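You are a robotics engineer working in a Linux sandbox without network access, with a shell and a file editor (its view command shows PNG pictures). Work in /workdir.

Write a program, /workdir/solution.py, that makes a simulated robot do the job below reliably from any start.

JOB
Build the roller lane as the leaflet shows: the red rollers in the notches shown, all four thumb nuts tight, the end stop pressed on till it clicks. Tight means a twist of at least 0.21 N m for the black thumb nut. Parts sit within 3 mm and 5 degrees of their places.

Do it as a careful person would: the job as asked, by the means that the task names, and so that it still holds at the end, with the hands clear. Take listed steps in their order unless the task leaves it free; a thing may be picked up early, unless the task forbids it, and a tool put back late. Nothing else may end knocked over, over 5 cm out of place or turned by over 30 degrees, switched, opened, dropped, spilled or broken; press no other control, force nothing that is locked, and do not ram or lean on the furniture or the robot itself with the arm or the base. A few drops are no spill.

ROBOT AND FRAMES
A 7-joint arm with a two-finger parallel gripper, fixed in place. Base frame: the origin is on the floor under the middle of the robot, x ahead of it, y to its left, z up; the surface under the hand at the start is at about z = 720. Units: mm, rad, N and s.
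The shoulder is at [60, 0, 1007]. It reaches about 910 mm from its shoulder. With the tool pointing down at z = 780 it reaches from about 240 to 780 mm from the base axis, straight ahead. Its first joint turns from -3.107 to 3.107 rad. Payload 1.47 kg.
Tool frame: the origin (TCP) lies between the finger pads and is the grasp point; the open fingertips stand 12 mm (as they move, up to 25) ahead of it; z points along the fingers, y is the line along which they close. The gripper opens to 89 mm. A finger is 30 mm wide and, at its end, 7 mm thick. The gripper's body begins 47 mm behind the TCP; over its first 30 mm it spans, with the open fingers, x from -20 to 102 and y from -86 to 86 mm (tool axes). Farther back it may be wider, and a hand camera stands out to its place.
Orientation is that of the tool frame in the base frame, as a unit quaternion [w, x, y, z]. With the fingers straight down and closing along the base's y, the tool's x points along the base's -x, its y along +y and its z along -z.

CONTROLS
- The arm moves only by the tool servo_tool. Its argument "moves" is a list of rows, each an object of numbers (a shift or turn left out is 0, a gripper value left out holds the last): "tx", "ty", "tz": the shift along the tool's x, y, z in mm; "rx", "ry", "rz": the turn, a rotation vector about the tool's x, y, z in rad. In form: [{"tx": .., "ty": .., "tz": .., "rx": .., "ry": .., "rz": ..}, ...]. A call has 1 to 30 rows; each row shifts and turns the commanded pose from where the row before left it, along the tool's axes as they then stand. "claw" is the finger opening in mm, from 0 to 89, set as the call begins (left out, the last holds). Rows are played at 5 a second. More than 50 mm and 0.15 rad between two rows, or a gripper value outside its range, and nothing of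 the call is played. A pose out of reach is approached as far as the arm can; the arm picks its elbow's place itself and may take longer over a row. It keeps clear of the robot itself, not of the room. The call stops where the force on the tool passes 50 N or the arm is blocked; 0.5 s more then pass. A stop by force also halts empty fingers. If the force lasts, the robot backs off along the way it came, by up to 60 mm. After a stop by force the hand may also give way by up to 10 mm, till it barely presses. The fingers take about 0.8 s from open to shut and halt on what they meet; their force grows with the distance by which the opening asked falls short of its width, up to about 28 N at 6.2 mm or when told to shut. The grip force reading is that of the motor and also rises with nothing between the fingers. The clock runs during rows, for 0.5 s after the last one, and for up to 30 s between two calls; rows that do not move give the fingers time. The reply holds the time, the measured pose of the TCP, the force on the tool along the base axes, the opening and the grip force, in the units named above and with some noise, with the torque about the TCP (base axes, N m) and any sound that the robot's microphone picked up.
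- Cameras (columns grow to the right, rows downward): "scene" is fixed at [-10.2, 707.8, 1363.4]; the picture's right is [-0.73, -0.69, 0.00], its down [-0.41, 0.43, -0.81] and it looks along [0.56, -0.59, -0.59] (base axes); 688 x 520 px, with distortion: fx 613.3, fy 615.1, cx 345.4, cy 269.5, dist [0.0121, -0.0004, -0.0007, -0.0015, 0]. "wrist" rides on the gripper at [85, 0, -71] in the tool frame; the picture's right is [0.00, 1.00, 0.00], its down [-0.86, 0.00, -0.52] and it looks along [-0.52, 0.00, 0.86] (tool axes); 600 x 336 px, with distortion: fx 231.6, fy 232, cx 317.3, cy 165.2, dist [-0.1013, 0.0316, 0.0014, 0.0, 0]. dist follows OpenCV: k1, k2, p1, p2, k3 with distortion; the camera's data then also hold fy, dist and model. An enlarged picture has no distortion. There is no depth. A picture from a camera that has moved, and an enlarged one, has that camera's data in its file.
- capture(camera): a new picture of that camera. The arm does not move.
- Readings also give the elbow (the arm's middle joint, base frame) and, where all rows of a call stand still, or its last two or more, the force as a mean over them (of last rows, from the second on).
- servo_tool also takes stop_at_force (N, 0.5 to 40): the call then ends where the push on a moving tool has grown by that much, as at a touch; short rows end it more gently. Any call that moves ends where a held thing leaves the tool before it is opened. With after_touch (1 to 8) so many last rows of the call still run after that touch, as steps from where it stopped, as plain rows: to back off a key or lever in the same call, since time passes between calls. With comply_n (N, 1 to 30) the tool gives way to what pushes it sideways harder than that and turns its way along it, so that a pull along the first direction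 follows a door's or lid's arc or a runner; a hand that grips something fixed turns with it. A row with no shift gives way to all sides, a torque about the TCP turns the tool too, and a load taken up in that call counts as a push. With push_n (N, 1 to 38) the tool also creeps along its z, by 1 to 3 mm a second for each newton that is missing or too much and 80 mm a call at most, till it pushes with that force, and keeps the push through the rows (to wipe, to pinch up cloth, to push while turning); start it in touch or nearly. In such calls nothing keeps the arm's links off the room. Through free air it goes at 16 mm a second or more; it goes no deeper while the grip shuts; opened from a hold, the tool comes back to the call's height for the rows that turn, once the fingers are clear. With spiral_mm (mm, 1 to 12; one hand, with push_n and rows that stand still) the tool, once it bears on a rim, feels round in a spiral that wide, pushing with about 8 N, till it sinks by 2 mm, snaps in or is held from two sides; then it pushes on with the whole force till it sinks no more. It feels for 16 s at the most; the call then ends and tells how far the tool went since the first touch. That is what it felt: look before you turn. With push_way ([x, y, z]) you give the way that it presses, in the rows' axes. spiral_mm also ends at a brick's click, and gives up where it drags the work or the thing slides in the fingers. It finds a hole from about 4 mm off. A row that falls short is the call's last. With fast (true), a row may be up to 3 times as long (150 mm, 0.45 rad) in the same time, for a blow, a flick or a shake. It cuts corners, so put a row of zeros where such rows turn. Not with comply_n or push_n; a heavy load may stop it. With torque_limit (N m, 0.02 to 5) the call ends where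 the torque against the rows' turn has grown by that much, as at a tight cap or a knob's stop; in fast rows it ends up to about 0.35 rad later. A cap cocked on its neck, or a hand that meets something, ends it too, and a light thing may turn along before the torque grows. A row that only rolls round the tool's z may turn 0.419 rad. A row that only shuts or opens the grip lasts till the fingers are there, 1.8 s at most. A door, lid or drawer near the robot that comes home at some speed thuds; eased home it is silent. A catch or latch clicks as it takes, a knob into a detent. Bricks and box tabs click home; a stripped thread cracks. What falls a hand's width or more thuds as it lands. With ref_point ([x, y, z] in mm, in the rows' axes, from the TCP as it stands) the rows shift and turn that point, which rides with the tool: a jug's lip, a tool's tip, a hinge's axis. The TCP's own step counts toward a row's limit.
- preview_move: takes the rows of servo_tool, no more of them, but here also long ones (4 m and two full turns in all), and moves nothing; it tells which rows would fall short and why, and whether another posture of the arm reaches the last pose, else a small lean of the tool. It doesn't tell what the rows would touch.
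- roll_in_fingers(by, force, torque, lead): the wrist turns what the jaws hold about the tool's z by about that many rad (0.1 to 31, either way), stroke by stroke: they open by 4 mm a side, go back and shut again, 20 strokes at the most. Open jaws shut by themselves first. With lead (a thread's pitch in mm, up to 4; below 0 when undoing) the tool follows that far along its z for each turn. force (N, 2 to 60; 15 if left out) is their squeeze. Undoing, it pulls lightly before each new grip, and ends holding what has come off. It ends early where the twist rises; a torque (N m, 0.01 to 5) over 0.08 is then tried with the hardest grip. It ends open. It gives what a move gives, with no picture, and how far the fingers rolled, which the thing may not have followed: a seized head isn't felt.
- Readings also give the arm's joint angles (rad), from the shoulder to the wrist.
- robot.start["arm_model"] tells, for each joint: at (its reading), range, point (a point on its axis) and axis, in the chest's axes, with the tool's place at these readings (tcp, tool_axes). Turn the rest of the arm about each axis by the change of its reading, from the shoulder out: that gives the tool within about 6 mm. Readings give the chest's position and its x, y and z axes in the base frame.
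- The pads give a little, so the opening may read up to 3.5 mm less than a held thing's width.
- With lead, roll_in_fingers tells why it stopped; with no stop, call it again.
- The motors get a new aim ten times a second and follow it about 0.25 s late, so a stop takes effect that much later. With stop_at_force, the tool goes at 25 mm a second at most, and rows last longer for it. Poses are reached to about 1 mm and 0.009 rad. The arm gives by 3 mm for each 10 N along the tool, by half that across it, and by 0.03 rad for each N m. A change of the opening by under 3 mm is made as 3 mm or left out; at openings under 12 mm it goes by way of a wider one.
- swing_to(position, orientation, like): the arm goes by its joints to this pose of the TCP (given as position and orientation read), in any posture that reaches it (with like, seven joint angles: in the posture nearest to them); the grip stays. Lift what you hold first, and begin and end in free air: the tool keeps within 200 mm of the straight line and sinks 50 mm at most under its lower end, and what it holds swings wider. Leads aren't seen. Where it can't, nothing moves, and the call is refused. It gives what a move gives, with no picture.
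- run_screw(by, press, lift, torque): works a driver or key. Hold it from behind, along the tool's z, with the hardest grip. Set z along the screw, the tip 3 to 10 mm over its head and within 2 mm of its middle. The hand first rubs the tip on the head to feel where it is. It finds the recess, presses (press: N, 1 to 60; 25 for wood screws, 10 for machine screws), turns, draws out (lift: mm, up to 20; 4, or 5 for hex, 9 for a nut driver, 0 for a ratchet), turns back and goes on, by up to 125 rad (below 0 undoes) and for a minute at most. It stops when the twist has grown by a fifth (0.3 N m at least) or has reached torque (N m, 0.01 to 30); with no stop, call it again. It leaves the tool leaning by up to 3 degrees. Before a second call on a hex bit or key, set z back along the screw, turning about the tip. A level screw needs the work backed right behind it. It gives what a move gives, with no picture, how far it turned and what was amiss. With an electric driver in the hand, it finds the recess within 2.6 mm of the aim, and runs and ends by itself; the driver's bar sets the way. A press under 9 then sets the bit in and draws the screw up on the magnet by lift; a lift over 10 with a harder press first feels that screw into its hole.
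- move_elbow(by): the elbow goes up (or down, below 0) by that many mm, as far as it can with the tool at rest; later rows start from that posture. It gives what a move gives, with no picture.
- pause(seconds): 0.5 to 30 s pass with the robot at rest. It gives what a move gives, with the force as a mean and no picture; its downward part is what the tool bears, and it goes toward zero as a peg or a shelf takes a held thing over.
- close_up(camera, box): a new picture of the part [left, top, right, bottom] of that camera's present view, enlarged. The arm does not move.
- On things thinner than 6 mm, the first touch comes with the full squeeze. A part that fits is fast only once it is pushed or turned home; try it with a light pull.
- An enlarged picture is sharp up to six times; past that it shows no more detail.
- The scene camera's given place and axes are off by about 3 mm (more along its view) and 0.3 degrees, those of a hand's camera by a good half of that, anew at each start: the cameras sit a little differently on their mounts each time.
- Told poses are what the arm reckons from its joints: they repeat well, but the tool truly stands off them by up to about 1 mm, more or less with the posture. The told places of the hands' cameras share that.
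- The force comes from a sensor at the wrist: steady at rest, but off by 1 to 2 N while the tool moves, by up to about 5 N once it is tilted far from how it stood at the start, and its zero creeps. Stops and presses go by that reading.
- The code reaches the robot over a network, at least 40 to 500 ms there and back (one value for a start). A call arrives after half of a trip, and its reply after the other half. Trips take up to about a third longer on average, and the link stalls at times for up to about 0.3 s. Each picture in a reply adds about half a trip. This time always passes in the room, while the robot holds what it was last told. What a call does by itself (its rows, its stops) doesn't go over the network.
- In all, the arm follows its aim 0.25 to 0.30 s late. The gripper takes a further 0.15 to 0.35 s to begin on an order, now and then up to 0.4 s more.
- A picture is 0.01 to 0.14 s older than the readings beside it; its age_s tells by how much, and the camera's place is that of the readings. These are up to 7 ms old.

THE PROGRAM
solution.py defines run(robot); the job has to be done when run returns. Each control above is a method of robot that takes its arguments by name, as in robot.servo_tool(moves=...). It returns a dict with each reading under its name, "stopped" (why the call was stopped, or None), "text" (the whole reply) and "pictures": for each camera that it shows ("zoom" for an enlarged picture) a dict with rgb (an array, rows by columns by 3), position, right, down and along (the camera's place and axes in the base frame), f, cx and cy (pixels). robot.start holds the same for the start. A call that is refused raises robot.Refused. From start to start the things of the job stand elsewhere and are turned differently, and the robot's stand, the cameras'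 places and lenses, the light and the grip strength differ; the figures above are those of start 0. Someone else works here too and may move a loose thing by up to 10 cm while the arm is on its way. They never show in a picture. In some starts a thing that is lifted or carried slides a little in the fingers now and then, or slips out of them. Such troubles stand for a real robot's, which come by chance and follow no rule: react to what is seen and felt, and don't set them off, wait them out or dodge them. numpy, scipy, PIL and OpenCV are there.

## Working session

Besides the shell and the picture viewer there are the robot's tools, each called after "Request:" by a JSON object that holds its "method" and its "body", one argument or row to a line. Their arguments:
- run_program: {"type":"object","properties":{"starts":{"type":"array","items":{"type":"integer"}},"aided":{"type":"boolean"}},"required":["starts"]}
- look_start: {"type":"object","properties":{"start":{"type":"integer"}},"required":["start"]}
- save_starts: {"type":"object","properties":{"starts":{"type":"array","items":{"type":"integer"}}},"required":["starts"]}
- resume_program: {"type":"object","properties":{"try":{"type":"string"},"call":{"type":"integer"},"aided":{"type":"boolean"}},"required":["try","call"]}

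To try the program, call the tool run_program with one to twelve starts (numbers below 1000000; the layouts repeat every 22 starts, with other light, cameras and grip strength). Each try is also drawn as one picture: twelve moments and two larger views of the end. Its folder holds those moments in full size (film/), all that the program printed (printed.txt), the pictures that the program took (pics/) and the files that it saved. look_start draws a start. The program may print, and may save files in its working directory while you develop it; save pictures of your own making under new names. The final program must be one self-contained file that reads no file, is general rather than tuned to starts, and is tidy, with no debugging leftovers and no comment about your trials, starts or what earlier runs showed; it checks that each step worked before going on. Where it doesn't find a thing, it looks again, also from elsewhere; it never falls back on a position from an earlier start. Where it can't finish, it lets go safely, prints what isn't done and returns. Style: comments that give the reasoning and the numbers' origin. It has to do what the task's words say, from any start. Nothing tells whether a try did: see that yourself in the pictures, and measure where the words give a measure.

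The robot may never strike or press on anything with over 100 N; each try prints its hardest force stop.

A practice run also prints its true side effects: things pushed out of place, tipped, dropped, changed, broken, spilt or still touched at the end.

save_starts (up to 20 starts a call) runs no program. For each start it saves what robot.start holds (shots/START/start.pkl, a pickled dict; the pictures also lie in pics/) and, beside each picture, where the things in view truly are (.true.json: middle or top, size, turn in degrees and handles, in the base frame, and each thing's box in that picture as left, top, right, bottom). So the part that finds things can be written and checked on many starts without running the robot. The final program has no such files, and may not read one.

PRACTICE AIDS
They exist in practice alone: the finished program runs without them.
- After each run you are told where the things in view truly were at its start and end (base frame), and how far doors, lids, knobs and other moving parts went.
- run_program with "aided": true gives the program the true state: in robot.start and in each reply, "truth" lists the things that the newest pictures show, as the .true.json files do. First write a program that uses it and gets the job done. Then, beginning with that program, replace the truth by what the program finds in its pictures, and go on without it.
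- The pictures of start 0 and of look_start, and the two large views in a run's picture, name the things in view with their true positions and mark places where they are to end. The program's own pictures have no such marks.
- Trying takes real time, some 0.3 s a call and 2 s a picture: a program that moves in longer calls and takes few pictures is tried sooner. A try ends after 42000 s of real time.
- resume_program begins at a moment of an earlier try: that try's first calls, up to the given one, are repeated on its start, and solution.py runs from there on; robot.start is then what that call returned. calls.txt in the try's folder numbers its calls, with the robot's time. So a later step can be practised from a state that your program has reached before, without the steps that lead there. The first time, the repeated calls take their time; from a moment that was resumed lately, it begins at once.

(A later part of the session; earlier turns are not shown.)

```bash
cd /workdir && cat src/10_head.py src/40_arm.py
```

```text
"""Builds the roller lane as its leaflet shows.

Every part is found in the wrist camera's pictures by fitting its outline, picked up, measured
again in the fingers and set into the lane under a force guard. The base plate lies loose, so
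it is measured anew as the work goes on. Units: mm, rad, N. Poses are 4 x 4 matrices.
"""
import collections
import copy
import functools
import itertools
import re

import cv2
import numpy as np
from scipy import ndimage
from scipy.spatial.transform import Rotation

# ---------------------------------------------------------------------------------------------
# The kit. Sizes are triangulated from close-ups. The lane's frame has its origin in the middle
# of the plate's top, x along the arrow and z up; a part's frame is in the middle of its box.
# ---------------------------------------------------------------------------------------------
TABLE = 720.0                       # from the task; refined when the plate is measured
MAT, PLATE = 6.0, 6.0               # thickness of the mat, and of the plate that lies on it
MAT_HALF, MAT_Y = (420.0, 171.5), 82.0      # the mat's size, and its middle as the kit is laid out
PLATE_HALF = (224.6, 81.3)
ARROW = [(101.1, 0), (60.4, 25.4), (60.4, 8.7), (-100.3, 8.7), (-100.3, -8.7), (60.4, -8.7),
         (60.4, -25.4)]
STUD_X, STUD_Y, STUD_TOP = 205.0, 71.0, 59.7
STUDS = [(STUD_X, STUD_Y), (-STUD_X, STUD_Y), (-STUD_X, -STUD_Y), (STUD_X, -STUD_Y)]
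THREAD = 6.0                        # a nut's way down from where its thread takes; the pitch is 1
TAB_X, TAB_HALF = 205.0, (5.8, 11.7, 9.2)
NOTCHES = 171.0 - 38.0 * np.arange(10)      # counted from the end stop
# Half of a notch seen from the side, from its chamfered mouth down: (x, z) in the rail's frame.
NOTCH = [(5.3, 14.0), (3.6, 12.0), (3.6, 2.3)]
AXLE_Z = 19.3                       # a seated roller's axis over the plate
HOLE = 4.0                          # radius of the bars' holes; a stud's is 3
SLEEVE, PIN = 59.0, 3.0             # a roller's half length without its pins; their radius
NUT_HEAD = (-2.4, 8.25)             # the knurled head's extent along the nut's axis
COLLAR = 8.0                        # radius of the collar under that head
HALF = {'rail': (220.0, 8.0, 14.0), 'guide': (220.0, 8.0, 8.0), 'white': (77.0, 12.0, 12.0),
        'red': (77.0, 12.0, 12.0), 'nut': (14.0, 14.0, 8.25), 'stop': (12.0, 28.0, 33.0)}
KIT = {'rail': 2, 'guide': 2, 'red': 2, 'stop': 1, 'white': 8, 'nut': 4}
BARS, ROLLERS = ('rail', 'guide'), ('white', 'red')
NAMES = {'rail': 'notched rail', 'guide': 'yellow guide', 'white': 'white roller',
         'red': 'red roller', 'nut': 'thumb nut', 'stop': 'end stop'}
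PANEL_HALF = (92.5, 33.5)           # the plate as the leaflet draws it from above
LEAFLET = ((-315, -50, 0), (110, 250, 0))   # the sheet's corners from that drawing's middle

UP = np.array([0.0, 0.0, 1.0])


class Setback(Exception):
    """A step did not work, but may be tried again."""


class OutOfReach(Setback):
    """The arm cannot follow a way from its present posture."""


class GivenUp(Exception):
    """A step has failed too often."""


class Part:
    """A thing of a kind at a pose. Its quality is the share of its outline that was seen there."""

    def __init__(self, kind, where):
        self.kind, self.pose, self.quality = kind, where, 0.0

    @property
    def middle(self):
        return self.pose[:3, 3]

    @property
    def fallen(self):
        """Whether it is a bar that lies on its side or upside down."""
        return self.kind in BARS and self.pose[2, 2] < 0.7

    def at(self, where):
        moved = copy.copy(self)
        moved.pose = where
        return moved

    def outline(self, eye):
        return OUTLINES[self.kind](self, eye)

    def corners(self, margin=0.0):
        half = np.add(HALF[self.kind], margin)
        return carry(self.pose, box_points(-half, half))

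    def surface(self):
        return carry(self.pose, surface_of(self.kind))

    def gap_to(self, points):
        """How far points lie outside the part's box; below 0 inside it."""
        return (np.abs(carry(inverse(self.pose), points)) - HALF[self.kind]).max(axis=-1)

    def hides(self, points, eye):
        """Whether the part's box stands between points and an eye."""
        start = carry(inverse(self.pose), points)
        sight = carry(inverse(self.pose), eye) - start + 1e-9
        shares = np.sort([(side * np.array(HALF[self.kind]) - start) / sight for side in (1, -1)], axis=0)
        return np.maximum(shares[0].max(axis=1), 0.005) < shares[1].min(axis=1)


# ---------------------------------------------------------------------------------------------
# Geometry
# ---------------------------------------------------------------------------------------------
def turn(*vector):
    """The rotation matrix of a rotation vector."""
    return cv2.Rodrigues(np.ravel(vector).astype(float))[0]


def turn_vector(rotation):
    return Rotation.from_matrix(rotation).as_rotvec()


def turn_onto(a, b):
    """The smallest rotation that takes the unit vector a to b."""
    axis = np.cross(a, b)
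    return turn(unit(axis) * np.arctan2(np.linalg.norm(axis), a @ b))


def unit(vector):
    return vector / (np.linalg.norm(vector, axis=-1, keepdims=True) + 1e-12)


def angle_between(a, b):
    return np.arccos(np.clip(a @ b, -1, 1))


def wrap(angle):
    return (angle + np.pi) % (2 * np.pi) - np.pi


def heading(vector):
    return np.arctan2(vector[1], vector[0])


def pose(position=(0, 0, 0), rotation=np.eye(3)):
    result = np.eye(4)
    result[:3, :3], result[:3, 3] = rotation, position
    return result


def turned(*vector):
    return pose(rotation=turn(*vector))


def inverse(where):
    return pose(-where[:3, :3].T @ where[:3, 3], where[:3, :3].T)


def carry(where, points):
    """Points given in the frame `where`, in its parent frame."""
    return np.asarray(points, float) @ where[:3, :3].T + where[:3, 3]


def shifted(where, shift):
    return pose(where[:3, 3] + shift, where[:3, :3])


def raised(where, height):
    return shifted(where, UP * height)


def backed(tool, distance):
    """A tool pose drawn back along the fingers."""
    return shifted(tool, -distance * tool[:3, 2])


def box_points(low, high, spacing=1e9):
    """A grid of points on the faces of a box; without a spacing, its corners."""
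    axes = [np.linspace(a, b, int(np.ceil(abs(b - a) / spacing)) + 1) for a, b in zip(low, high)]
    grid = np.array(list(itertools.product(*axes)))
    return grid[((grid == low) | (grid == high)).any(axis=1)]


def tube_points(radius, low, high):
    """Points on a cylinder about z."""
    return np.vstack([ring(0, 0, z, radius, int(2 * radius))[:, :3]
                      for z in np.linspace(low, high, int((high - low) / 4) + 2)])


@functools.lru_cache(None)
def surface_of(kind):
    """Points about 4 mm apart on a part, for keeping the hand clear of it."""
    half = np.array(HALF[kind])
    if kind in ROLLERS:
        return np.vstack([tube_points(half[1], -SLEEVE, SLEEVE),
                          tube_points(PIN, -half[0], half[0])])[:, [2, 0, 1]]
    if kind == 'nut':
        return np.vstack([tube_points(half[0], *NUT_HEAD), tube_points(COLLAR, -half[2], half[2])])
    return box_points(-half, half, 4.0)


# ---------------------------------------------------------------------------------------------
# The hand's shape in the tool frame, measured in the scene camera's pictures
# ---------------------------------------------------------------------------------------------
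def tip_reach(opening):
    """How far the fingertips stand ahead of the TCP (found by touching a flat top)."""
    return np.interp(opening, (0, 16, 28, 35, 50, 70, 89), (24.6, 25.2, 25.0, 24.6, 22.8, 18.8, 12.3))


@functools.lru_cache(None)
def hand_boxes(opening):
    """The hand's half at y > 0 as boxes (low, high), and the corners of both halves' boxes."""
    tip, pad = tip_reach(opening), opening / 2
    link = np.linspace((0, pad + 12, tip - 44), (0, pad + 42, tip - 66), 5)
    boxes = np.array([((-15, pad, tip - 40), (15, pad + 7, tip)),               # pad
                      ((-9, pad + 7, tip - 40), (9, pad + 12.5, tip - 9)),      # rib on its back
                      ((-14, pad - 2, tip - 66), (14, pad + 14, tip - 42)),     # inner link
                      *((joint - (11, 7, 7), joint + (11, 7, 7)) for joint in link),
                      ((-25, 0, -100), (25, 50, -47)),          # body
                      ((-42, 0, -230), (42, 52, -100)),         # upper body
                      ((25, 0, -98), (102, 15, -60)),           # camera
                      ((-62, 0, -112), (-25, 17, -72)),         # box on the hand's back
                      ((-60, 0, -300), (60, 60, -230))], float)     # the arm's last joints
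    return boxes, np.array([box_points(*box) * (1, side, 1) for box in boxes for side in (1, -1)])


# ---------------------------------------------------------------------------------------------
# The arm
# ---------------------------------------------------------------------------------------------
DOWN = np.diag([-1.0, 1.0, -1.0])       # fingers down, the camera on the robot's side
OPEN, SHUT = 89.0, 0.1
Posture = collections.namedtuple('Posture', 'stretch twist bend roll')


def tool_axes(yaw, lean=(0, 0, 0)):
    """The tool pointing down, turned about the vertical and then leant by a rotation vector."""
    return turn(lean) @ turn(0, 0, yaw) @ DOWN


def yaw_and_lean(where):
    lean = turn_onto(-UP, where[:3, 2])
    return heading((lean.T @ where[:3, :3] @ DOWN)[:, 0]), turn_vector(lean)


class Arm:
    """Moves the tool to poses in the base frame, and takes the wrist camera's pictures."""

    def __init__(self, robot):
        self.robot = robot
        start, model = robot.start, robot.start['arm_model']
        self.snapped = False            # whether something has been heard to click home
        self.note(start)
        chest, points = np.array(start['chest position']), np.array(model['point'])
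        tool = pose(chest + model['tcp'],
                    Rotation.from_matrix(np.array(model['tool_axes']).T).as_matrix())
        self.aim = tool                 # the commanded pose, from which rows count
        self.camera = Camera(start['pictures']['wrist'])
        self.mount = inverse(tool) @ told_pose(start['pictures']['wrist'])
        self.shoulder = chest + points[1]
        # The wrist's centre lies behind the TCP and off the tool's axis.
        wrist = carry(inverse(tool), chest + points[5])
        self.wrist_back, self.wrist_aside = -wrist[2], np.hypot(*wrist[:2])
        self.upper, self.fore = (np.linalg.norm(points[i + 2] - points[i]) for i in (1, 3))
        # The elbow is cranked: the forearm's own axis points lower than the line to the wrist.
        self.crank = np.arccos(abs(unit(points[5] - points[3]) @ model['axis'][4]))
        self.holding = False

    def note(self, reply):
        w, x, y, z = reply['orientation']
        self.reply = reply
        self.tool = pose(reply['position'], Rotation.from_quat([x, y, z, w]).as_matrix())
        self.opening = reply['opening']
        self.snapped |= bool(re.search('snap|click', str(reply.get('heard'))))
        return reply

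    def posture(self, where):
        """With the elbow up: the stretch left in mm, and the wrist's three joint angles."""
        fingers = where[:3, 2]
        forearm = on_axis = where[:3, 3] - self.wrist_back * fingers - self.shoulder
        for _ in range(3):
            outward = unit(forearm - (forearm @ fingers) * fingers)
            wrist = on_axis - self.wrist_aside * outward
            span = np.linalg.norm(wrist)
            along = (span ** 2 + self.upper ** 2 - self.fore ** 2) / (2 * span)
            rise = np.sqrt(max(0.0, self.upper ** 2 - along ** 2))
            elbow_axis = unit(np.cross(UP, wrist))
            upper_arm = (along * wrist + rise * np.cross(wrist, elbow_axis)) / span
            forearm = unit(turn(self.crank * elbow_axis) @ (wrist - upper_arm))
        twist = angle_between(unit(np.cross(forearm, fingers)), elbow_axis)
        return Posture(self.upper + self.fore - span, twist, angle_between(forearm, fingers),
                       -heading(outward @ where[:3, :3]))

    def reaches(self, where, spare=1.0, roll=True):
        """Whether a pose is within the arm's stretch, and clear of the wrist's limits.

        A wrist that passes through straight, or twists far, comes out in another posture."""
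        posture = self.posture(where)
        # The task's inner limit, 240 mm from the base axis, is 180 mm from the shoulder.
        near = np.hypot(*(backed(where, self.wrist_back)[:2, 3] - self.shoulder[:2]))
        return (posture.stretch > 12 * spare and near > 160 + 20 * spare
                and posture.twist < 2.0 - 0.2 * spare and posture.bend > 0.12 + 0.08 * spare
                and (abs(posture.roll) < 3.0 - 0.3 * spare or not roll))

    def is_contorted(self):
        """Whether the joints have drifted out of the elbow-up posture that `posture` assumes."""
        joints = self.reply['joint angles']
        return abs(joints[2]) > 1.9 or abs(joints[4]) > 2.4 or joints[5] < 0

    def path(self, start, goal, step=45.0):
        """Poses on the straight way, turning the way round that keeps the last joint in range."""
        (yaw, lean), (goal_yaw, goal_lean) = yaw_and_lean(start), yaw_and_lean(goal)
        shift, spin = goal[:3, 3] - start[:3, 3], wrap(goal_yaw - yaw)
        roll = self.reply['joint angles'][6] if start is self.aim else self.posture(start).roll
        ways = []
        for spin in (spin, spin - np.copysign(2 * np.pi, spin)):
            turning = abs(spin) + np.linalg.norm(goal_lean - lean)
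            count = int(np.ceil(max(1, np.linalg.norm(shift) / step, turning / 0.13)))
            ways.append([pose(start[:3, 3] + shift * t, tool_axes(yaw + spin * t, lean + (goal_lean - lean) * t))
                         for t in np.arange(1, count + 1) / count])
            if abs(np.unwrap([roll] + [self.posture(where).roll for where in ways[-1]])[-1]) < np.pi or turning < 0.1:
                return ways[-1]
        return ways[0]

    def route(self, goals, step):
        poses = [self.aim]
        for goal in goals:
            if goal is goals[-1] or not np.allclose(goal, poses[-1], atol=1e-4):
                poses += self.path(poses[-1], goal, step)
        return poses[1:]

    def follow(self, poses, rest=2, **options):
        """Plays poses as rows, then `rest` still ones. False if the call was stopped."""
        poses = list(poses) + [poses[-1]] * rest
        while poses:
            batch, poses = [self.aim] + poses[:30], poses[30:]
            steps = [inverse(a) @ b for a, b in zip(batch, batch[1:])]
            rows = [dict(zip(('tx', 'ty', 'tz', 'rx', 'ry', 'rz'),
                             map(float, np.r_[s[:3, 3], turn_vector(s[:3, :3])]))) for s in steps]
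            stopped = self.note(self.robot.servo_tool(moves=rows, **options))['stopped']
            self.aim = batch[-1]
            if stopped:
                # The commanded pose stays on the way, as far along as the tool got.
                gaps = [inverse(p) @ self.tool for p in batch]
                nearest = np.argmin([np.linalg.norm(np.r_[g[:3, 3], 200 * turn_vector(g[:3, :3])])
                                     for g in gaps])
                close = np.linalg.norm(turn_vector(gaps[nearest][:3, :3])) < 0.015
                self.aim = pose(self.tool[:3, 3], (batch[nearest] if close else self.tool)[:3, :3])
            if self.holding and self.opening < 8:       # every part is 16 mm thick or more
                self.holding = False
                raise Setback('it slipped out of the fingers')
            if stopped:
                return False
        return True

    def move(self, *goals, step=45.0, **options):
        """Goes through free air by straight lines."""
        arrived = self.follow(self.route(goals, step), **options)
        miss = inverse(self.aim) @ self.tool
        if not arrived or np.linalg.norm(miss[:3, 3]) > 6:
            self.aim = self.tool
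            if arrived:
                raise OutOfReach('the arm fell short')
            raise Setback('the arm was stopped (%s)' % self.reply['stopped'])
        # Rows count from a commanded pose that is never told, so its estimate drifts. Pull it
        # toward the readings, but gently: they scatter by 0.5 mm and 0.005 rad about it.
        self.aim = self.aim @ pose(0.5 * miss[:3, 3], turn(0.15 * turn_vector(miss[:3, :3])))

    def feel(self, goal, force, step=2.0, **options):
        """Goes slowly until a touch. Gives the distance that was left."""
        self.follow(self.path(self.aim, goal, step), rest=0, stop_at_force=force, **options)
        return float(np.linalg.norm(goal[:3, 3] - self.tool[:3, 3]))

    def find_hole(self, force):
        """Feels round in a small spiral, pushing straight down, until the held part sinks."""
        self.follow([self.aim], push_n=force, spiral_mm=2.0, push_way=(-self.aim[2, :3]).tolist())
        self.aim = pose(self.tool[:3, 3], self.aim[:3, :3])

    def bear_down(self, zero, most):
        """From a touch, presses straight down until a click or a force; then eases off.

        Under load the arm gives outward by 0.4 mm for each mm that it gives upward, which would
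        jam a push fit. So each step leads inward, and yields to what side force is left."""
        inward = unit((self.shoulder - self.aim[:3, 3]) * (1, 1, 0))
        way, force = [self.aim], np.zeros(3)
        while not self.snapped and force[2] < most and len(way) < 35:       # about 2 N a step
            way.append(shifted(self.aim, 0.15 * force * (1, 1, 0) + 1.5 * (0.4 * inward - UP)))
            if not self.follow(way[-1:], rest=3):
                break
            force = self.reply['mean force'] - zero
        self.follow(way[::-2] + way[:1], rest=0)

    def settle(self, goal, within, yaw_within=0.02):
        """Reaches a pose more closely than one move does.

        The controller ignores errors under about 0.7 mm and 0.005 rad, and what is left stays
        during straight moves. So step off and come back until the rest is small."""
        self.move(goal)
        for attempt in range(14):
            tool = self.view().tool if yaw_within < 0.005 else self.tool
            shift = tool[:2, 3] - goal[:2, 3]
            yaw = turn_vector(tool[:3, :3] @ goal[:3, :3].T)[2]
            lenient = 1 + attempt / 10
            if abs(yaw) > yaw_within * lenient:
                twist = np.sign(yaw) * (0.012 + 0.004 * (attempt % 4))
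                self.aim = pose(self.aim[:3, 3], turn(0, 0, 0.25 * yaw) @ self.aim[:3, :3])
                self.move(pose(goal[:3, 3], turn(0, 0, twist) @ goal[:3, :3]), goal)
            elif np.linalg.norm(shift) > within * lenient:
                self.move(raised(goal, 2.5), goal)
            else:
                return

    def grip(self, opening):
        self.holding = False
        self.follow([self.aim], rest=0, claw=float(opening))
        self.follow([self.aim], rest=0)

    def roll(self, by, torque):
        """Screws a nut on. The thread's pitch is 1 mm."""
        reply = self.note(self.robot.roll_in_fingers(by=by, lead=1.0, torque=torque))
        self.aim = self.tool
        return reply

    def load(self):
        """The force and the torque on the tool, at rest."""
        reply = self.note(self.robot.pause(seconds=0.5))
        return np.array(reply.get('mean force', reply['ft_force'])), np.array(reply['moment'])

    def swing(self, goal):
        """Goes by the joints into the plain elbow-up posture."""
        x, y, z, w = map(float, Rotation.from_matrix(goal[:3, :3]).as_quat())
        like = [float(heading(goal[:3, 3] - self.shoulder)), 0.0, 0.0, 1.9, 0.0, 1.2, float(self.posture(goal).roll)]
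        try:
            self.note(self.robot.swing_to(position=goal[:3, 3].tolist(), orientation=[w, x, y, z],
                                          like=like))
            self.aim = self.tool
        except self.robot.Refused:      # rows get there too, though in the present posture
            self.move(goal)

    def view(self, points=None):
        """A wrist picture, enlarged so that it just holds the points if any are given."""
        if points is None:
            picture = self.robot.capture(camera='wrist')['pictures']['wrist']
        else:
            whole = View(self.camera.lens, self.camera)
            whole.told = self.tool @ self.mount
            pixels = np.clip(whole.project(points)[0], 0, whole.size)
            low, high = pixels.min(axis=0), pixels.max(axis=0)
            # The enlargement is sharp up to six times; past 1.3 it gains nothing on the whole.
            size = max(1 / 6, *((high - low) / whole.size)) * whole.size
            if size[0] > whole.size[0] / 1.3:
                return self.view()
            low = np.clip((low + high - size) / 2, 0, whole.size - size)
            box = [float(v) for v in (*low, *(low + size))]
            picture = self.robot.close_up(camera='wrist', box=box)['pictures']['zoom']
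        # The camera's axes are told more finely than the tool's quaternion.
        return View(picture, self.camera, told_pose(picture) @ inverse(self.mount), self.opening)
```

```bash
cd /workdir && cat src/50_plan.py src/60_job.py; cat dev_x.py; cat dev_chaos.py
```

```text
# ---------------------------------------------------------------------------------------------
# Planning: where the hand fits
# ---------------------------------------------------------------------------------------------
FAR = 15.0          # clearances are not told apart beyond this
APPROACH = 60.0     # the straight way in to a part along the fingers, and out again
BEYOND = (180, 105)     # parts are looked for, and the hand goes, so far beside and behind the mat


class Room:
    """The known things on the table, as points that the hand keeps clear of."""

    def __init__(self, lane, mat, leaflet, loose):
        self.lane, self.mat = lane, mat
        points = [lane.surface()] + [part.surface() for part in loose]
        if leaflet is not None:     # 6 mm in front of the sheet, for the error of its pose
            points.append(carry(leaflet, box_points(*np.array(LEAFLET), 10.0) + 6 * UP))
        self.points = np.vstack(points)

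    def without(self, part):
        rest = copy.copy(self)
        rest.points = self.points[part.gap_to(self.points) > 0.01]
        return rest

    def floor(self, points):
        """The height of the plate, mat or table under points."""
        on_plate, on_mat = ((np.abs(carry(inverse(thing.pose), points)[..., :2]) < np.add(half, 1.5)).all(axis=-1)
                            for thing, half in ((self.lane, PLATE_HALF), (self.mat, MAT_HALF)))
        return self.lane.middle[2] - PLATE * ~on_plate - MAT * ~(on_plate | on_mat)

    def clearance(self, tool, opening, held=None):
        """The hand's least distance from things, and that of a part it holds."""
        boxes, corners = hand_boxes(round(opening))
        corners = carry(tool, corners.reshape(-1, 3))
        if held:
            held = held.at(tool @ held.pose)
            corners = np.vstack([corners, held.corners()])
        low, high = corners.min(axis=0) - FAR, corners.max(axis=0) + FAR
        near = self.points[self.points[:, 2] > low[2]]
        near = near[((near > low) & (near < high)).all(axis=1)]
        local = carry(inverse(tool), near)
        local[:, 1] = np.abs(local[:, 1])
        gaps = np.maximum(boxes[:, None, 0] - local, local - boxes[:, None, 1]).max(axis=2)
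        return min(gaps.min(initial=FAR), held.gap_to(near).min(initial=FAR) if held else FAR,
                   self.fence(corners))

    def fence(self, points):
        """How far points keep from the back of the table, where tall things stand unmeasured."""
        x, y, _ = carry(inverse(self.mat.pose), points).T
        beside, behind = np.add(MAT_HALF, BEYOND)
        return np.minimum(y + behind, np.maximum(beside - np.abs(x), y + MAT_Y)).min()

    def headroom(self, tool, *openings):
        """The height of the hand's lowest corner over what lies under it."""
        corners = np.array([hand_boxes(round(opening))[1] for opening in openings])
        corners = carry(tool, corners.reshape(-1, 3))
        return (corners[:, 2] - self.floor(corners)).min()

    def way_in(self, tool, opening, least):
        """The least clearance on the way in to a pose; it stops looking once under `least`."""
        gap = FAR
        for distance in np.linspace(0, APPROACH, 6):
            gap = min(gap, self.clearance(backed(tool, distance), opening))
            if gap < least:
                break
        return gap


@functools.lru_cache(None)
def grips(kind):
    """Ways to grip a kind of part, as arrays: costs, the tool's poses in its frame, and widths.

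    The fingers close along an axis of the part and may lean about that axis. Their tips go a
    depth past a point of the part, which may lie aside from the pads' middle."""
    half, flips = HALF[kind], (0, np.pi)
    if kind in BARS:        # near the middle, and on a rail between two notches
        ways = [(0.02 * (20 - depth) + abs(along) / 50, turn(0, 0, flip), 0, (along, 0, half[2]), 0, depth, 16)
                for flip in flips for depth in (18, 13, 10, 8, 6.5) for along in (0, -38, 38)]
        ways += [(1 - depth / 10, turn(quarter * np.pi / 2, 0, 0) @ turn(0, 0, flip), 0,   # to tip it over
                  turn(quarter * np.pi / 2, 0, 0)[:, 2] * half, 0, depth, 2 * half[1 + quarter % 2])
                 for quarter in (1, 2, 3) for flip in flips for depth in (10, 7)]
    elif kind in ROLLERS:   # the tips just past the axis, since the lane has no room for more
        ways = [(abs(along) / 100 + abs(roll) + 0.1 * (4.5 - depth), turn(roll, 0, 0) @ turn(0, 0, flip),
                 lean, (along, 0, 0), 0, depth, 24)
                for flip in flips for roll in (0, -0.15, 0.15, -0.3, 0.3, -0.42, 0.42)
                for lean in 0.075 * np.arange(-12, 13) for along in (0, -15, 15, -30, 30, -45, 45)
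                for depth in (4.5, 2.5, 1, -1, -3) if depth + 10 * abs(np.sin(lean)) > 2]
        # One that rests on two others leaves less room still: the tips go down until they touch.
        ways += [(2 - depth / 4, turn(0, 0, flip), 0, (0, 0, 0), 0, depth, 24)
                 for flip in flips for depth in (1.5, 0, -1.5)]
    elif kind == 'nut':
        ways = [(0.06 * (7.5 - depth) + abs(aside) / 40, turn(0, 0, spin), lean,
                 (0, 0, np.mean(NUT_HEAD)), aside, depth, 28)
                for spin in np.radians(range(0, 360, 15)) for lean in np.radians(range(-180, 180, 6))
                for aside in (0, -7, 7, -10, 10) for depth in (7.5, 5, 3, 1.5, 0)]
    else:                   # the end stop: across its width or its thickness, best near its top
        ways = [(0.03 * (10 - depth) + (20 - height) / 50, turn(0, 0, quarter * np.pi / 2), lean,
                 (0, 0, height), 0, depth, 2 * half[1 - quarter % 2])
                for quarter in range(4) for lean in np.radians(np.arange(-180, 180, 7.5))
                for height in (20, 10, 0) for depth in (10, 5, 0)]
        ways += [(0.3 + 0.03 * (10 - depth) + abs(along) / 50, turn(flip + np.pi / 2, 0, 0), lean,
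                  (0, along, 0), 0, depth, 2 * half[2])     # or end to end, only to move it
                 for flip in flips for lean in np.radians(np.arange(-180, 180, 7.5))
                 for along in (0, -12, 12) for depth in (10, 5, 0)]
    tools = []
    for _, facing, lean, point, aside, depth, width in ways:
        axes = facing @ turn(0, lean, 0) @ DOWN
        tools.append(pose(point + axes @ (aside, 0, depth - tip_reach(width)), axes))
    return np.array([way[0] for way in ways]), np.array(tools), np.array([way[-1] for way in ways])


def levelled(part):
    """A part's pose; that of a round one is turned about its axis until its y lies level."""
    x, y, z = part.pose[2, :3]
    if part.kind in ROLLERS:
        return part.pose @ turned(np.arctan2(-y, z), 0, 0)
    return part.pose @ turned(0, 0, np.arctan2(y, x)) if part.kind == 'nut' else part.pose


def alike(goal, held):
    """The poses in which a held part sits as it does at `goal`, by its symmetry."""
    if held.kind == 'nut':
        return [goal @ turned(0, 0, spin) for spin in np.radians(np.arange(0, 360, 15))]
    roll = 0.0
    if held.kind in ROLLERS:        # rolled so that the fingers close level and point down
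        roll = np.arctan2(held.pose[2, 1], held.pose[2, 2]) + np.pi
    return [goal @ turned(0, 0, flip) @ turned(roll, 0, 0) for flip in (0, np.pi)]


def plan_release(arm, room, held, width, goals, start):
    """The best (cost, tool pose, opening) to let go of a held part at one of the goals, or None."""
    tools = [where @ inverse(held.pose) for goal in goals for where in alike(goal, held)]
    tools = [tool for tool in tools if tool[2, 2] < -0.34]      # leaning by up to 70 degrees
    best = None
    costs = [angle_between(tool[:3, 2], -UP) + 0.04 * abs(arm.posture(tool).roll)
             + 0.04 * angle_between(tool[:3, 0], start[:3, 0]) for tool in tools]
    for cost, tool in sorted(zip(costs, tools), key=lambda way: way[0]):
        if best and cost > best[0]:
            break
        if not (arm.reaches(tool) and arm.reaches(raised(tool, 70)) and room.headroom(tool, width) > 1):
            continue
        # A hand that has set its part into the lane is placed to half a millimetre.
        lowering = min(room.clearance(raised(tool, height), width) for height in (0, 10, 25, 45))
        for opening in (width + 10, width + 4) if lowering > 0.3 else ():
            gap = min(lowering, room.way_in(tool, opening, -0.5), 10 * room.headroom(tool, opening))
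            total = cost + 0.1 * max(0, 3 - gap) + 0.05 * (opening < width + 10)
            if gap > -0.5 and (not best or total < best[0]):
                best = (total, tool, opening)
    return best


def plan_grip(arm, room, part, goals, failed=()):
    """The best (cost, tool pose, opening, width) to pick a part for one of the goals, or None.

    Grips like the tool poses that have `failed` before are shunned."""
    costs, tools, widths = grips(part.kind)
    tools = levelled(part) @ tools
    in_part = inverse(part.pose) @ tools
    # Sift all grips at once by how far the hand leans and how low its tips go, here and there.
    tips = tip_reach(widths)

    def lean_and_tips(where):
        up = np.einsum('j,njk->nk', where[2], in_part)
        drop = 15 * np.abs(up[:, 0]) + (widths / 2 + 7) * np.abs(up[:, 1]) - tips * up[:, 2]
        return np.where(up[:, 3] - drop > room.floor(where[:3, 3]), np.arccos(np.clip(-up[:, 2], -1, 1)), 9)

    lean, last_lean = lean_and_tips(part.pose), 0.0
    if part.kind not in ROLLERS:        # a roller can be set down however it is rolled
        ends = {tuple(np.round(where[2], 3)): where for goal in goals for where in alike(goal, part)}
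        last_lean = np.min([lean_and_tips(where) for where in ends.values()], axis=0)
    costs = np.where((lean < 0.99) & (last_lean < 1.14), costs + lean + last_lean, np.inf)
    for other in failed:
        near = np.linalg.norm(tools[:, :3, 3] - other[:3, 3], axis=1) < 12
        costs += 0.4 * (near & (tools[:, :3, 0] @ other[:3, 0] > 0.9))
    best, emptied, last_lean = (np.inf,), room.without(part), last_lean + 0 * lean
    for way in np.argsort(costs, kind='stable'):
        if costs[way] >= best[0]:
            break
        tool, width = tools[way], widths[way]
        if not (arm.reaches(tool) and arm.reaches(raised(tool, 80), 0.5)):
            continue
        # Open wide where there is room: that forgives an error in the part's pose.
        gap, opening = max(((room.way_in(tool, width + extra, 0.8) - 0.01 * extra, width + extra)
                            for extra in (16, 10, 6) if room.headroom(tool, width + extra, width) > 1.2),
                           default=(0, 0))
        cost = costs[way] + 0.04 * abs(arm.posture(tool).roll) + 0.15 * max(0, 4.9 - gap)
        if gap > 0.8 and cost < best[0]:
            release = plan_release(arm, emptied, part.at(inverse(in_part[way])), width, goals, tool)
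            if release and cost - last_lean[way] + release[0] < best[0]:
                best = (cost - last_lean[way] + release[0], tool, opening, width)
    return best if best[1:] else None


# ---------------------------------------------------------------------------------------------
# Getting about, and knowing where things are
# ---------------------------------------------------------------------------------------------
SAFE = TABLE + MAT + PLATE + 76     # the hand travels above this: 10 mm over the tallest part
HOME = pose((480, 0, 1050), tool_axes(np.pi, (0, -0.35, 0)))    # sees the whole table ahead


class Workplace:
    """Knows where the lane and the loose parts are, and moves the hand among them."""

    def __init__(self, robot):
        self.arm = Arm(robot)
        self.lane = self.mat = self.leaflet = None
        self.loose = []
        self.doubtful, self.refuted = [], []    # what else looked like parts, and was not
        self.surveys = 0
        self.held = None            # the part in the fingers, with its pose in the tool's frame

    def room(self):
        return Room(self.lane, self.mat, self.leaflet, self.loose)

    def lowest(self, tool):
        corners = hand_boxes(round(self.arm.opening))[1].reshape(-1, 3)
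        if self.held:
            corners = np.vstack([corners, self.held.corners()])
        return carry(tool, corners)[:, 2].min()

    def travel(self, goal, opening=None):
        """Takes the lowest route over the parts that is within reach and clear of everything."""
        arm = self.arm
        if arm.is_contorted() and not self.held:
            self.straighten()
        options = {'claw': float(opening)} if opening else {}
        try:
            arm.move(*self.route_to(goal, opening), step=30.0 if self.held else 45.0, **options)
        except OutOfReach:
            self.straighten()
            arm.move(*self.route_to(goal, opening), step=30.0 if self.held else 45.0, **options)

    def route_to(self, goal, opening):
        arm, room, start = self.arm, self.room(), self.arm.aim

        def gap(tool):
            return min(room.clearance(tool, claw, self.held) for claw in {arm.opening, opening or arm.opening})

        def over(tool, rise):
            return raised(tool, max(0.0, SAFE + rise - self.lowest(tool)))

        near = np.linalg.norm(goal[:2, 3] - start[:2, 3]) < 25 and angle_between(goal[:3, 0], start[:3, 0]) < 0.3
        routes = [[goal]] * int(near) + [[over(start, rise), over(goal, rise), goal] for rise in (0, 25, 70)]
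        # Else by way of the open space over the mat, where the hand can turn freely.
        middle = np.r_[np.clip(self.mat.middle[0], 420, 520), (start[1, 3] + goal[1, 3]) / 2, SAFE + 110]
        routes.append([over(start, 0), pose(middle, start[:3, :3]), pose(middle, goal[:3, :3]), over(goal, 0), goal])
        least = min(8.0, gap(start), gap(goal)) - 0.5
        for route in routes:
            if all(arm.reaches(tool, 0.0, roll=False) and gap(tool) > least for tool in arm.route(route, 20.0)):
                return route
        raise OutOfReach('there is no clear way for the hand')

    def straighten(self):
        """Draws the hand up and in as it is turned, then swings the arm into its plain posture."""
        arm = self.arm
        arm.follow(arm.path(arm.aim, raised(arm.aim, max(0.0, SAFE + 20 - self.lowest(arm.aim))), 20.0))
        arm.follow(arm.path(arm.aim, pose(HOME[:3, 3], arm.aim[:3, :3])))
        arm.swing(HOME)

    def look(self, target, distance, yaw, off=0.15, lean=0.0, slant=(0, 0, 0), points=None):
        """Takes a picture of a target that appears `off` behind the fingers' direction.

        `lean` tips the hand away from the robot and `slant` moves the camera against that
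        direction. Where that pose is not to be had, the nearest one that is will do."""
        arm, room = self.arm, self.room()
        outward = unit(np.cross(target - arm.shoulder, UP))
        changes = sorted((2 * (farther - 1) + abs(more - 0.01) + awkward + 1 - share, farther, more, spin, share)
                         for farther in (1, 1.3, 1.6) for more in 0.15 * np.arange(-2, 7)
                         for spin, awkward in ((0, 0), (np.pi, 0.01), (np.pi / 2, 0.8), (-np.pi / 2, 0.8))
                         for share in (1, 0.5, 0))
        for _, farther, more, spin, share in changes:
            axes = tool_axes(yaw + spin, outward * (lean + more))
            sight = unit(axes @ (-np.sin(off), 0, np.cos(off)) + np.multiply(share, slant))
            tool = pose(target - farther * distance * sight - axes @ arm.mount[:3, 3], axes)
            if arm.reaches(tool) and self.lowest(tool) > SAFE and room.clearance(tool, arm.opening, self.held) > 12:
                self.travel(tool)
                view = arm.view(points)
                if self.held:
                    view.hide(carry(view.tool, self.held.corners(1.0)))
                return view
        raise Setback('no place from which to look')

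    def yaw_along(self, direction):
        """Of the two yaws that lay the tool's x along a direction, the one nearer its present."""
        yaw = yaw_and_lean(self.arm.aim)[0]
        return yaw + wrap(2 * (heading(direction) - yaw)) / 2

    def find_lane(self):
        """Finds the bare plate from high up, looking to the sides too if need be."""
        for side in (0, 250, -250):
            self.arm.swing(shifted(HOME, (0, side, 0)))
            view = self.arm.view()
            arrow = find_plate(view)
            if arrow:
                self.lane = Lane(arrow.pose)
                self.mat = Part('mat', arrow.pose @ pose((0, MAT_Y, -PLATE)))
                return
        raise Setback('the base plate is not to be seen')

    def overlook(self):
        """Pictures from straight above of the mat and its surroundings, 340 mm up.

        Each further set is taken from other places, where glare and shadows fall differently."""
        self.arm.grip(OPEN)
        spots = [(-330, -130), (0, -130), (330, -130), (330, 90), (0, 90), (-330, 90)]
        aside = turn(0, 0, 2.4 * self.surveys) @ (0, 50 * bool(self.surveys), 0)
        spots = carry(self.mat.pose, np.c_[spots, np.zeros(6)] + aside)
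        if abs(spots[0, 1] - self.arm.aim[1, 3]) > abs(spots[2, 1] - self.arm.aim[1, 3]):
            spots = spots[[2, 1, 0, 5, 4, 3]]
        self.surveys += 1
        return [self.look(spot, 340, np.pi, off=0.35, lean=0.35) for spot in spots]

    def survey(self, views=None):
        """Finds the parts that are still loose: on the mat, or somewhat beyond it."""
        views = views or self.overlook()
        corners = carry(self.mat.pose, np.c_[rectangle(0, 0, *np.add(MAT_HALF, BEYOND)), np.zeros(4)])
        left = collections.Counter(KIT) - collections.Counter(part.kind for part in self.lane.built)
        found = find_parts(views, np.c_[corners.min(axis=0), corners.max(axis=0)][:2], left, self.lane)
        # What a close look has refuted before comes last, unless it is much clearer now.
        found.sort(key=lambda part: 0.25 * is_known([part], self.refuted) - part.quality)
        self.loose, self.doubtful = [], []
        for part in found:
            x, _, z = carry(inverse(self.leaflet), part.middle)
            if z > 0 or not LEAFLET[0][0] < x < LEAFLET[1][0]:      # else it is a drawing
                left[part.kind] -= 1
                (self.loose if left[part.kind] >= 0 else self.doubtful).append(part)

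    def read_leaflet(self, views):
        """The red rollers' notches. The leaflet is looked for in the views, then all round."""
        # The hand is turned sideways, so that the picture's long side reaches out to the leaflet.
        further = (self.look(carry(self.mat.pose, (x, y, 60)), 380, np.pi / 2, off=0.35, slant=(0.5, 0, 0))
                   for y in (-230, 0) for x in (200, -200, 500, -500))
        for view in itertools.chain(views, further):
            reading = read_panel(view)
            if reading:
                self.leaflet = reading[1]
                frame = carry(self.leaflet, np.c_[rectangle(0, 0, *np.add(PANEL_HALF, 25)), np.zeros(4)])
                close = read_panel(self.look(self.leaflet[:3, 3], 280, self.yaw_along(self.leaflet[:3, 0]), off=0.3,
                                             slant=-0.7 * self.leaflet[:3, 2] * (1, 1, 0), points=frame))
                if close and close[0] == reading[0]:
                    self.leaflet = close[1]
                    return close[0]
        raise Setback('the leaflet could not be read')

    def stud_views(self):
        """Close-ups from above of the four corners. A held bar would hide what is right below."""
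        yaw = self.yaw_along(self.lane.pose[:3, 0])
        spots = carry(self.lane.pose, np.c_[STUDS, np.full(4, 30)])
        first = np.argmin(np.linalg.norm(spots - self.arm.aim[:3, 3], axis=1))
        slant = 0.3 * self.lane.pose[:3, 1] * bool(self.held and self.held.kind != 'nut')
        return [self.look(spot, 160, yaw, off=0.12, slant=slant * np.sign(slant @ (spot - self.lane.middle)),
                          points=spot + box_points((-32, -32, -30), (32, 32, 30)))
                for spot in np.roll(spots, -first, axis=0)]

    def calibrate(self):
        """Measures the plate, and with it how the camera sits on the hand: both follow from
        seeing the same arrow and studs with the hand turned and leant in several ways."""
        arm, middle = self.arm, self.lane.middle
        frame = carry(self.lane.pose, box_points((-110, -50, 0), (110, 50, 0)))
        views = [self.look(middle, 230, yaw * np.pi, off=0.2, lean=lean, points=frame)
                 for yaw, lean in ((1.5, 0), (1, 0.4), (1, 0), (1, -0.3), (0.5, 0))]
        level = (5, 5, 0.3, 0.001, 0.001, 0.02)     # pictures alone tell its height less well
        arrow = fit(views, Part('arrow', self.lane.pose), level, (6, 4, 3, 2, 1, 1), arm.camera)
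        self.lane = Lane(arrow.pose)
        self.lane = fit(views + self.stud_views(), self.lane, level, (2, 1.5, 1, 1), arm.camera)
        if self.lane.quality < 0.6:
            raise Setback('the base plate could not be measured')

    def refind_lane(self):
        """Looks for the lane from high up, in case someone has moved it by up to 10 cm."""
        view = self.look(self.lane.middle, 340, np.pi, off=0.35, lean=0.35)
        starts = [self.lane.at(self.lane.pose @ pose((x, y, 0), turn(0, 0, yaw)))
                  for x, y in itertools.product(range(-100, 101, 25), repeat=2) for yaw in (-0.15, 0, 0.15)]
        rough = sorted((fit([view], start, slides(20, 0.15), (20, 14, 9, 5)) for start in starts),
                       key=lambda lane: -lane.quality)
        self.lane = best_fit([view], rough[:10], slides(10, 0.05), (6, 4, 3, 2))

    def measure_lane(self):
        """Measures where the plate has slid to. Gives the close-ups that were taken."""
        for attempt in range(3):
            if attempt == 2:
                self.refind_lane()
            views = self.stud_views()
            starts = [self.lane.at(self.lane.pose), fit(views, self.lane, slides(15, 0.06), (16, 11, 7, 4))]
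            for start in starts:        # the parts have play; only the plate itself is exact
                start.bare = True
            self.lane = best_fit(views, starts, slides(2, 0.01), (3, 2, 1, 1))
            self.lane.bare = False
            if self.lane.quality > 0.6:
                return views
        raise Setback('the lane is not where it was')

    def close_views(self, part):
        """Two close-ups of a part from either side; of a bar, one at each end."""
        lengthwise = part.kind in BARS + ROLLERS
        yaw = self.yaw_along(part.pose[:3, 0]) if lengthwise else np.pi + heading(part.middle)
        across, views = tool_axes(yaw)[:, 1], []
        for side in (1, -1):
            if part.kind in BARS:
                end = part.pose @ pose((side * (STUD_X - 25), 0, 0))
                frame = carry(end, box_points((-50, -25, -14), (50, 25, 14)))
                views.append(self.look(end[:3, 3], 190, yaw, slant=0.3 * side * across, points=frame))
            else:
                views.append(self.look(part.middle, 210, yaw, off=0.35 if lengthwise else 0.2,
                                       slant=0.45 * side * across, points=part.corners(16)))
        return views
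ATTEMPTS = 4
def _prep2(self):
    self.persist('rail', lambda: self.install(*self.todo[0]), self.recover)
    arm = self.arm
    for y, yaw in ((200, 0.5), (-250, 1.5), (100, 1.0), (300, 1.5), (-300, 0.5)):
        self.travel(pose((560, y, 880), tool_axes(np.pi * yaw)))
        before, j, t = arm.view().tool, arm.reply['joint angles'], arm.reply['clock']
        r = arm.note(arm.robot.move_elbow(by=300.0))
        say('elbow', j, '->', r['joint angles'], r['elbow'], r['stopped'], 'dt', r['clock'] - t, pp(inverse(before) @ arm.view().tool), r['text'][-200:].replace('\n', '|') if y == 200 else '')
        arm.move(raised(arm.aim, 20))
        say('after', pp(inverse(arm.aim) @ arm.view().tool))
    # throw a guide onto its side, then try to stand it up again
    part, views = self.inspect(max([p for p in self.loose if p.kind == 'guide'], key=lambda p: p.middle[0]))
    part = part.at(part.pose @ turned(np.pi / 2, 0, 0)); self.loose[-1] = part
    self.tip_over(part, views)
    self.recover()
    for part in [p for p in self.loose if p.fallen]:
        part, views = self.inspect(part)
        self.tip_over(part, views)
        self.survey()
    say([(p.kind, p.fallen) for p in self.loose if p.kind in BARS])
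    return []
Builder.prepare = _prep2

# ---- development only: forced drops ----
import random
PLAIN = [(-112.9, -718.1), (232.0, 894.2), (110.5, 488.3), (47.4, -634.0), (35.7, 510.3), (122.4, 641.0)]
CHANCE = {'rail': 0.6, 'guide': 0.6, 'white': 0.25, 'red': 0.25, 'nut': 0.5, 'stop': 0.7}
DROPPED = set()
_insert = Builder.insert
def _chaos_insert(self, seat):
    scene = self.arm.robot.start['pictures']['scene']['position']
    key = (self.held.kind, tuple(seat[:3, 3].round()))
    if not any(abs(scene[0] - x) + abs(scene[1] - y) < 0.3 for x, y in PLAIN) and key not in DROPPED:
        DROPPED.add(key)
        rng = random.Random(str(key) + str(scene[0]))
        if rng.random() < CHANCE[self.held.kind]:
            arm = self.arm
            goal = raised(self.release_for([self.lane.pose @ seat])[0], ENTRY[self.held.kind] + 25)
            poses = arm.route(self.route_to(goal, None), 30.0)
            n = rng.randrange(1, max(2, len(poses) - 2))
            arm.follow(poses[:n], rest=0)
            say('!! CHAOS drop', self.held.kind, 'at', carry(inverse(self.lane.pose), arm.tool[:3, 3]))
            arm.follow(poses[n:n + 4] or poses[-1:], rest=2, claw=float(self.width + 10))
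            arm.follow([arm.aim], rest=0, claw=0.0)
            arm.follow([arm.aim], rest=3)
    return _insert(self, seat)
Builder.insert = _chaos_insert
```

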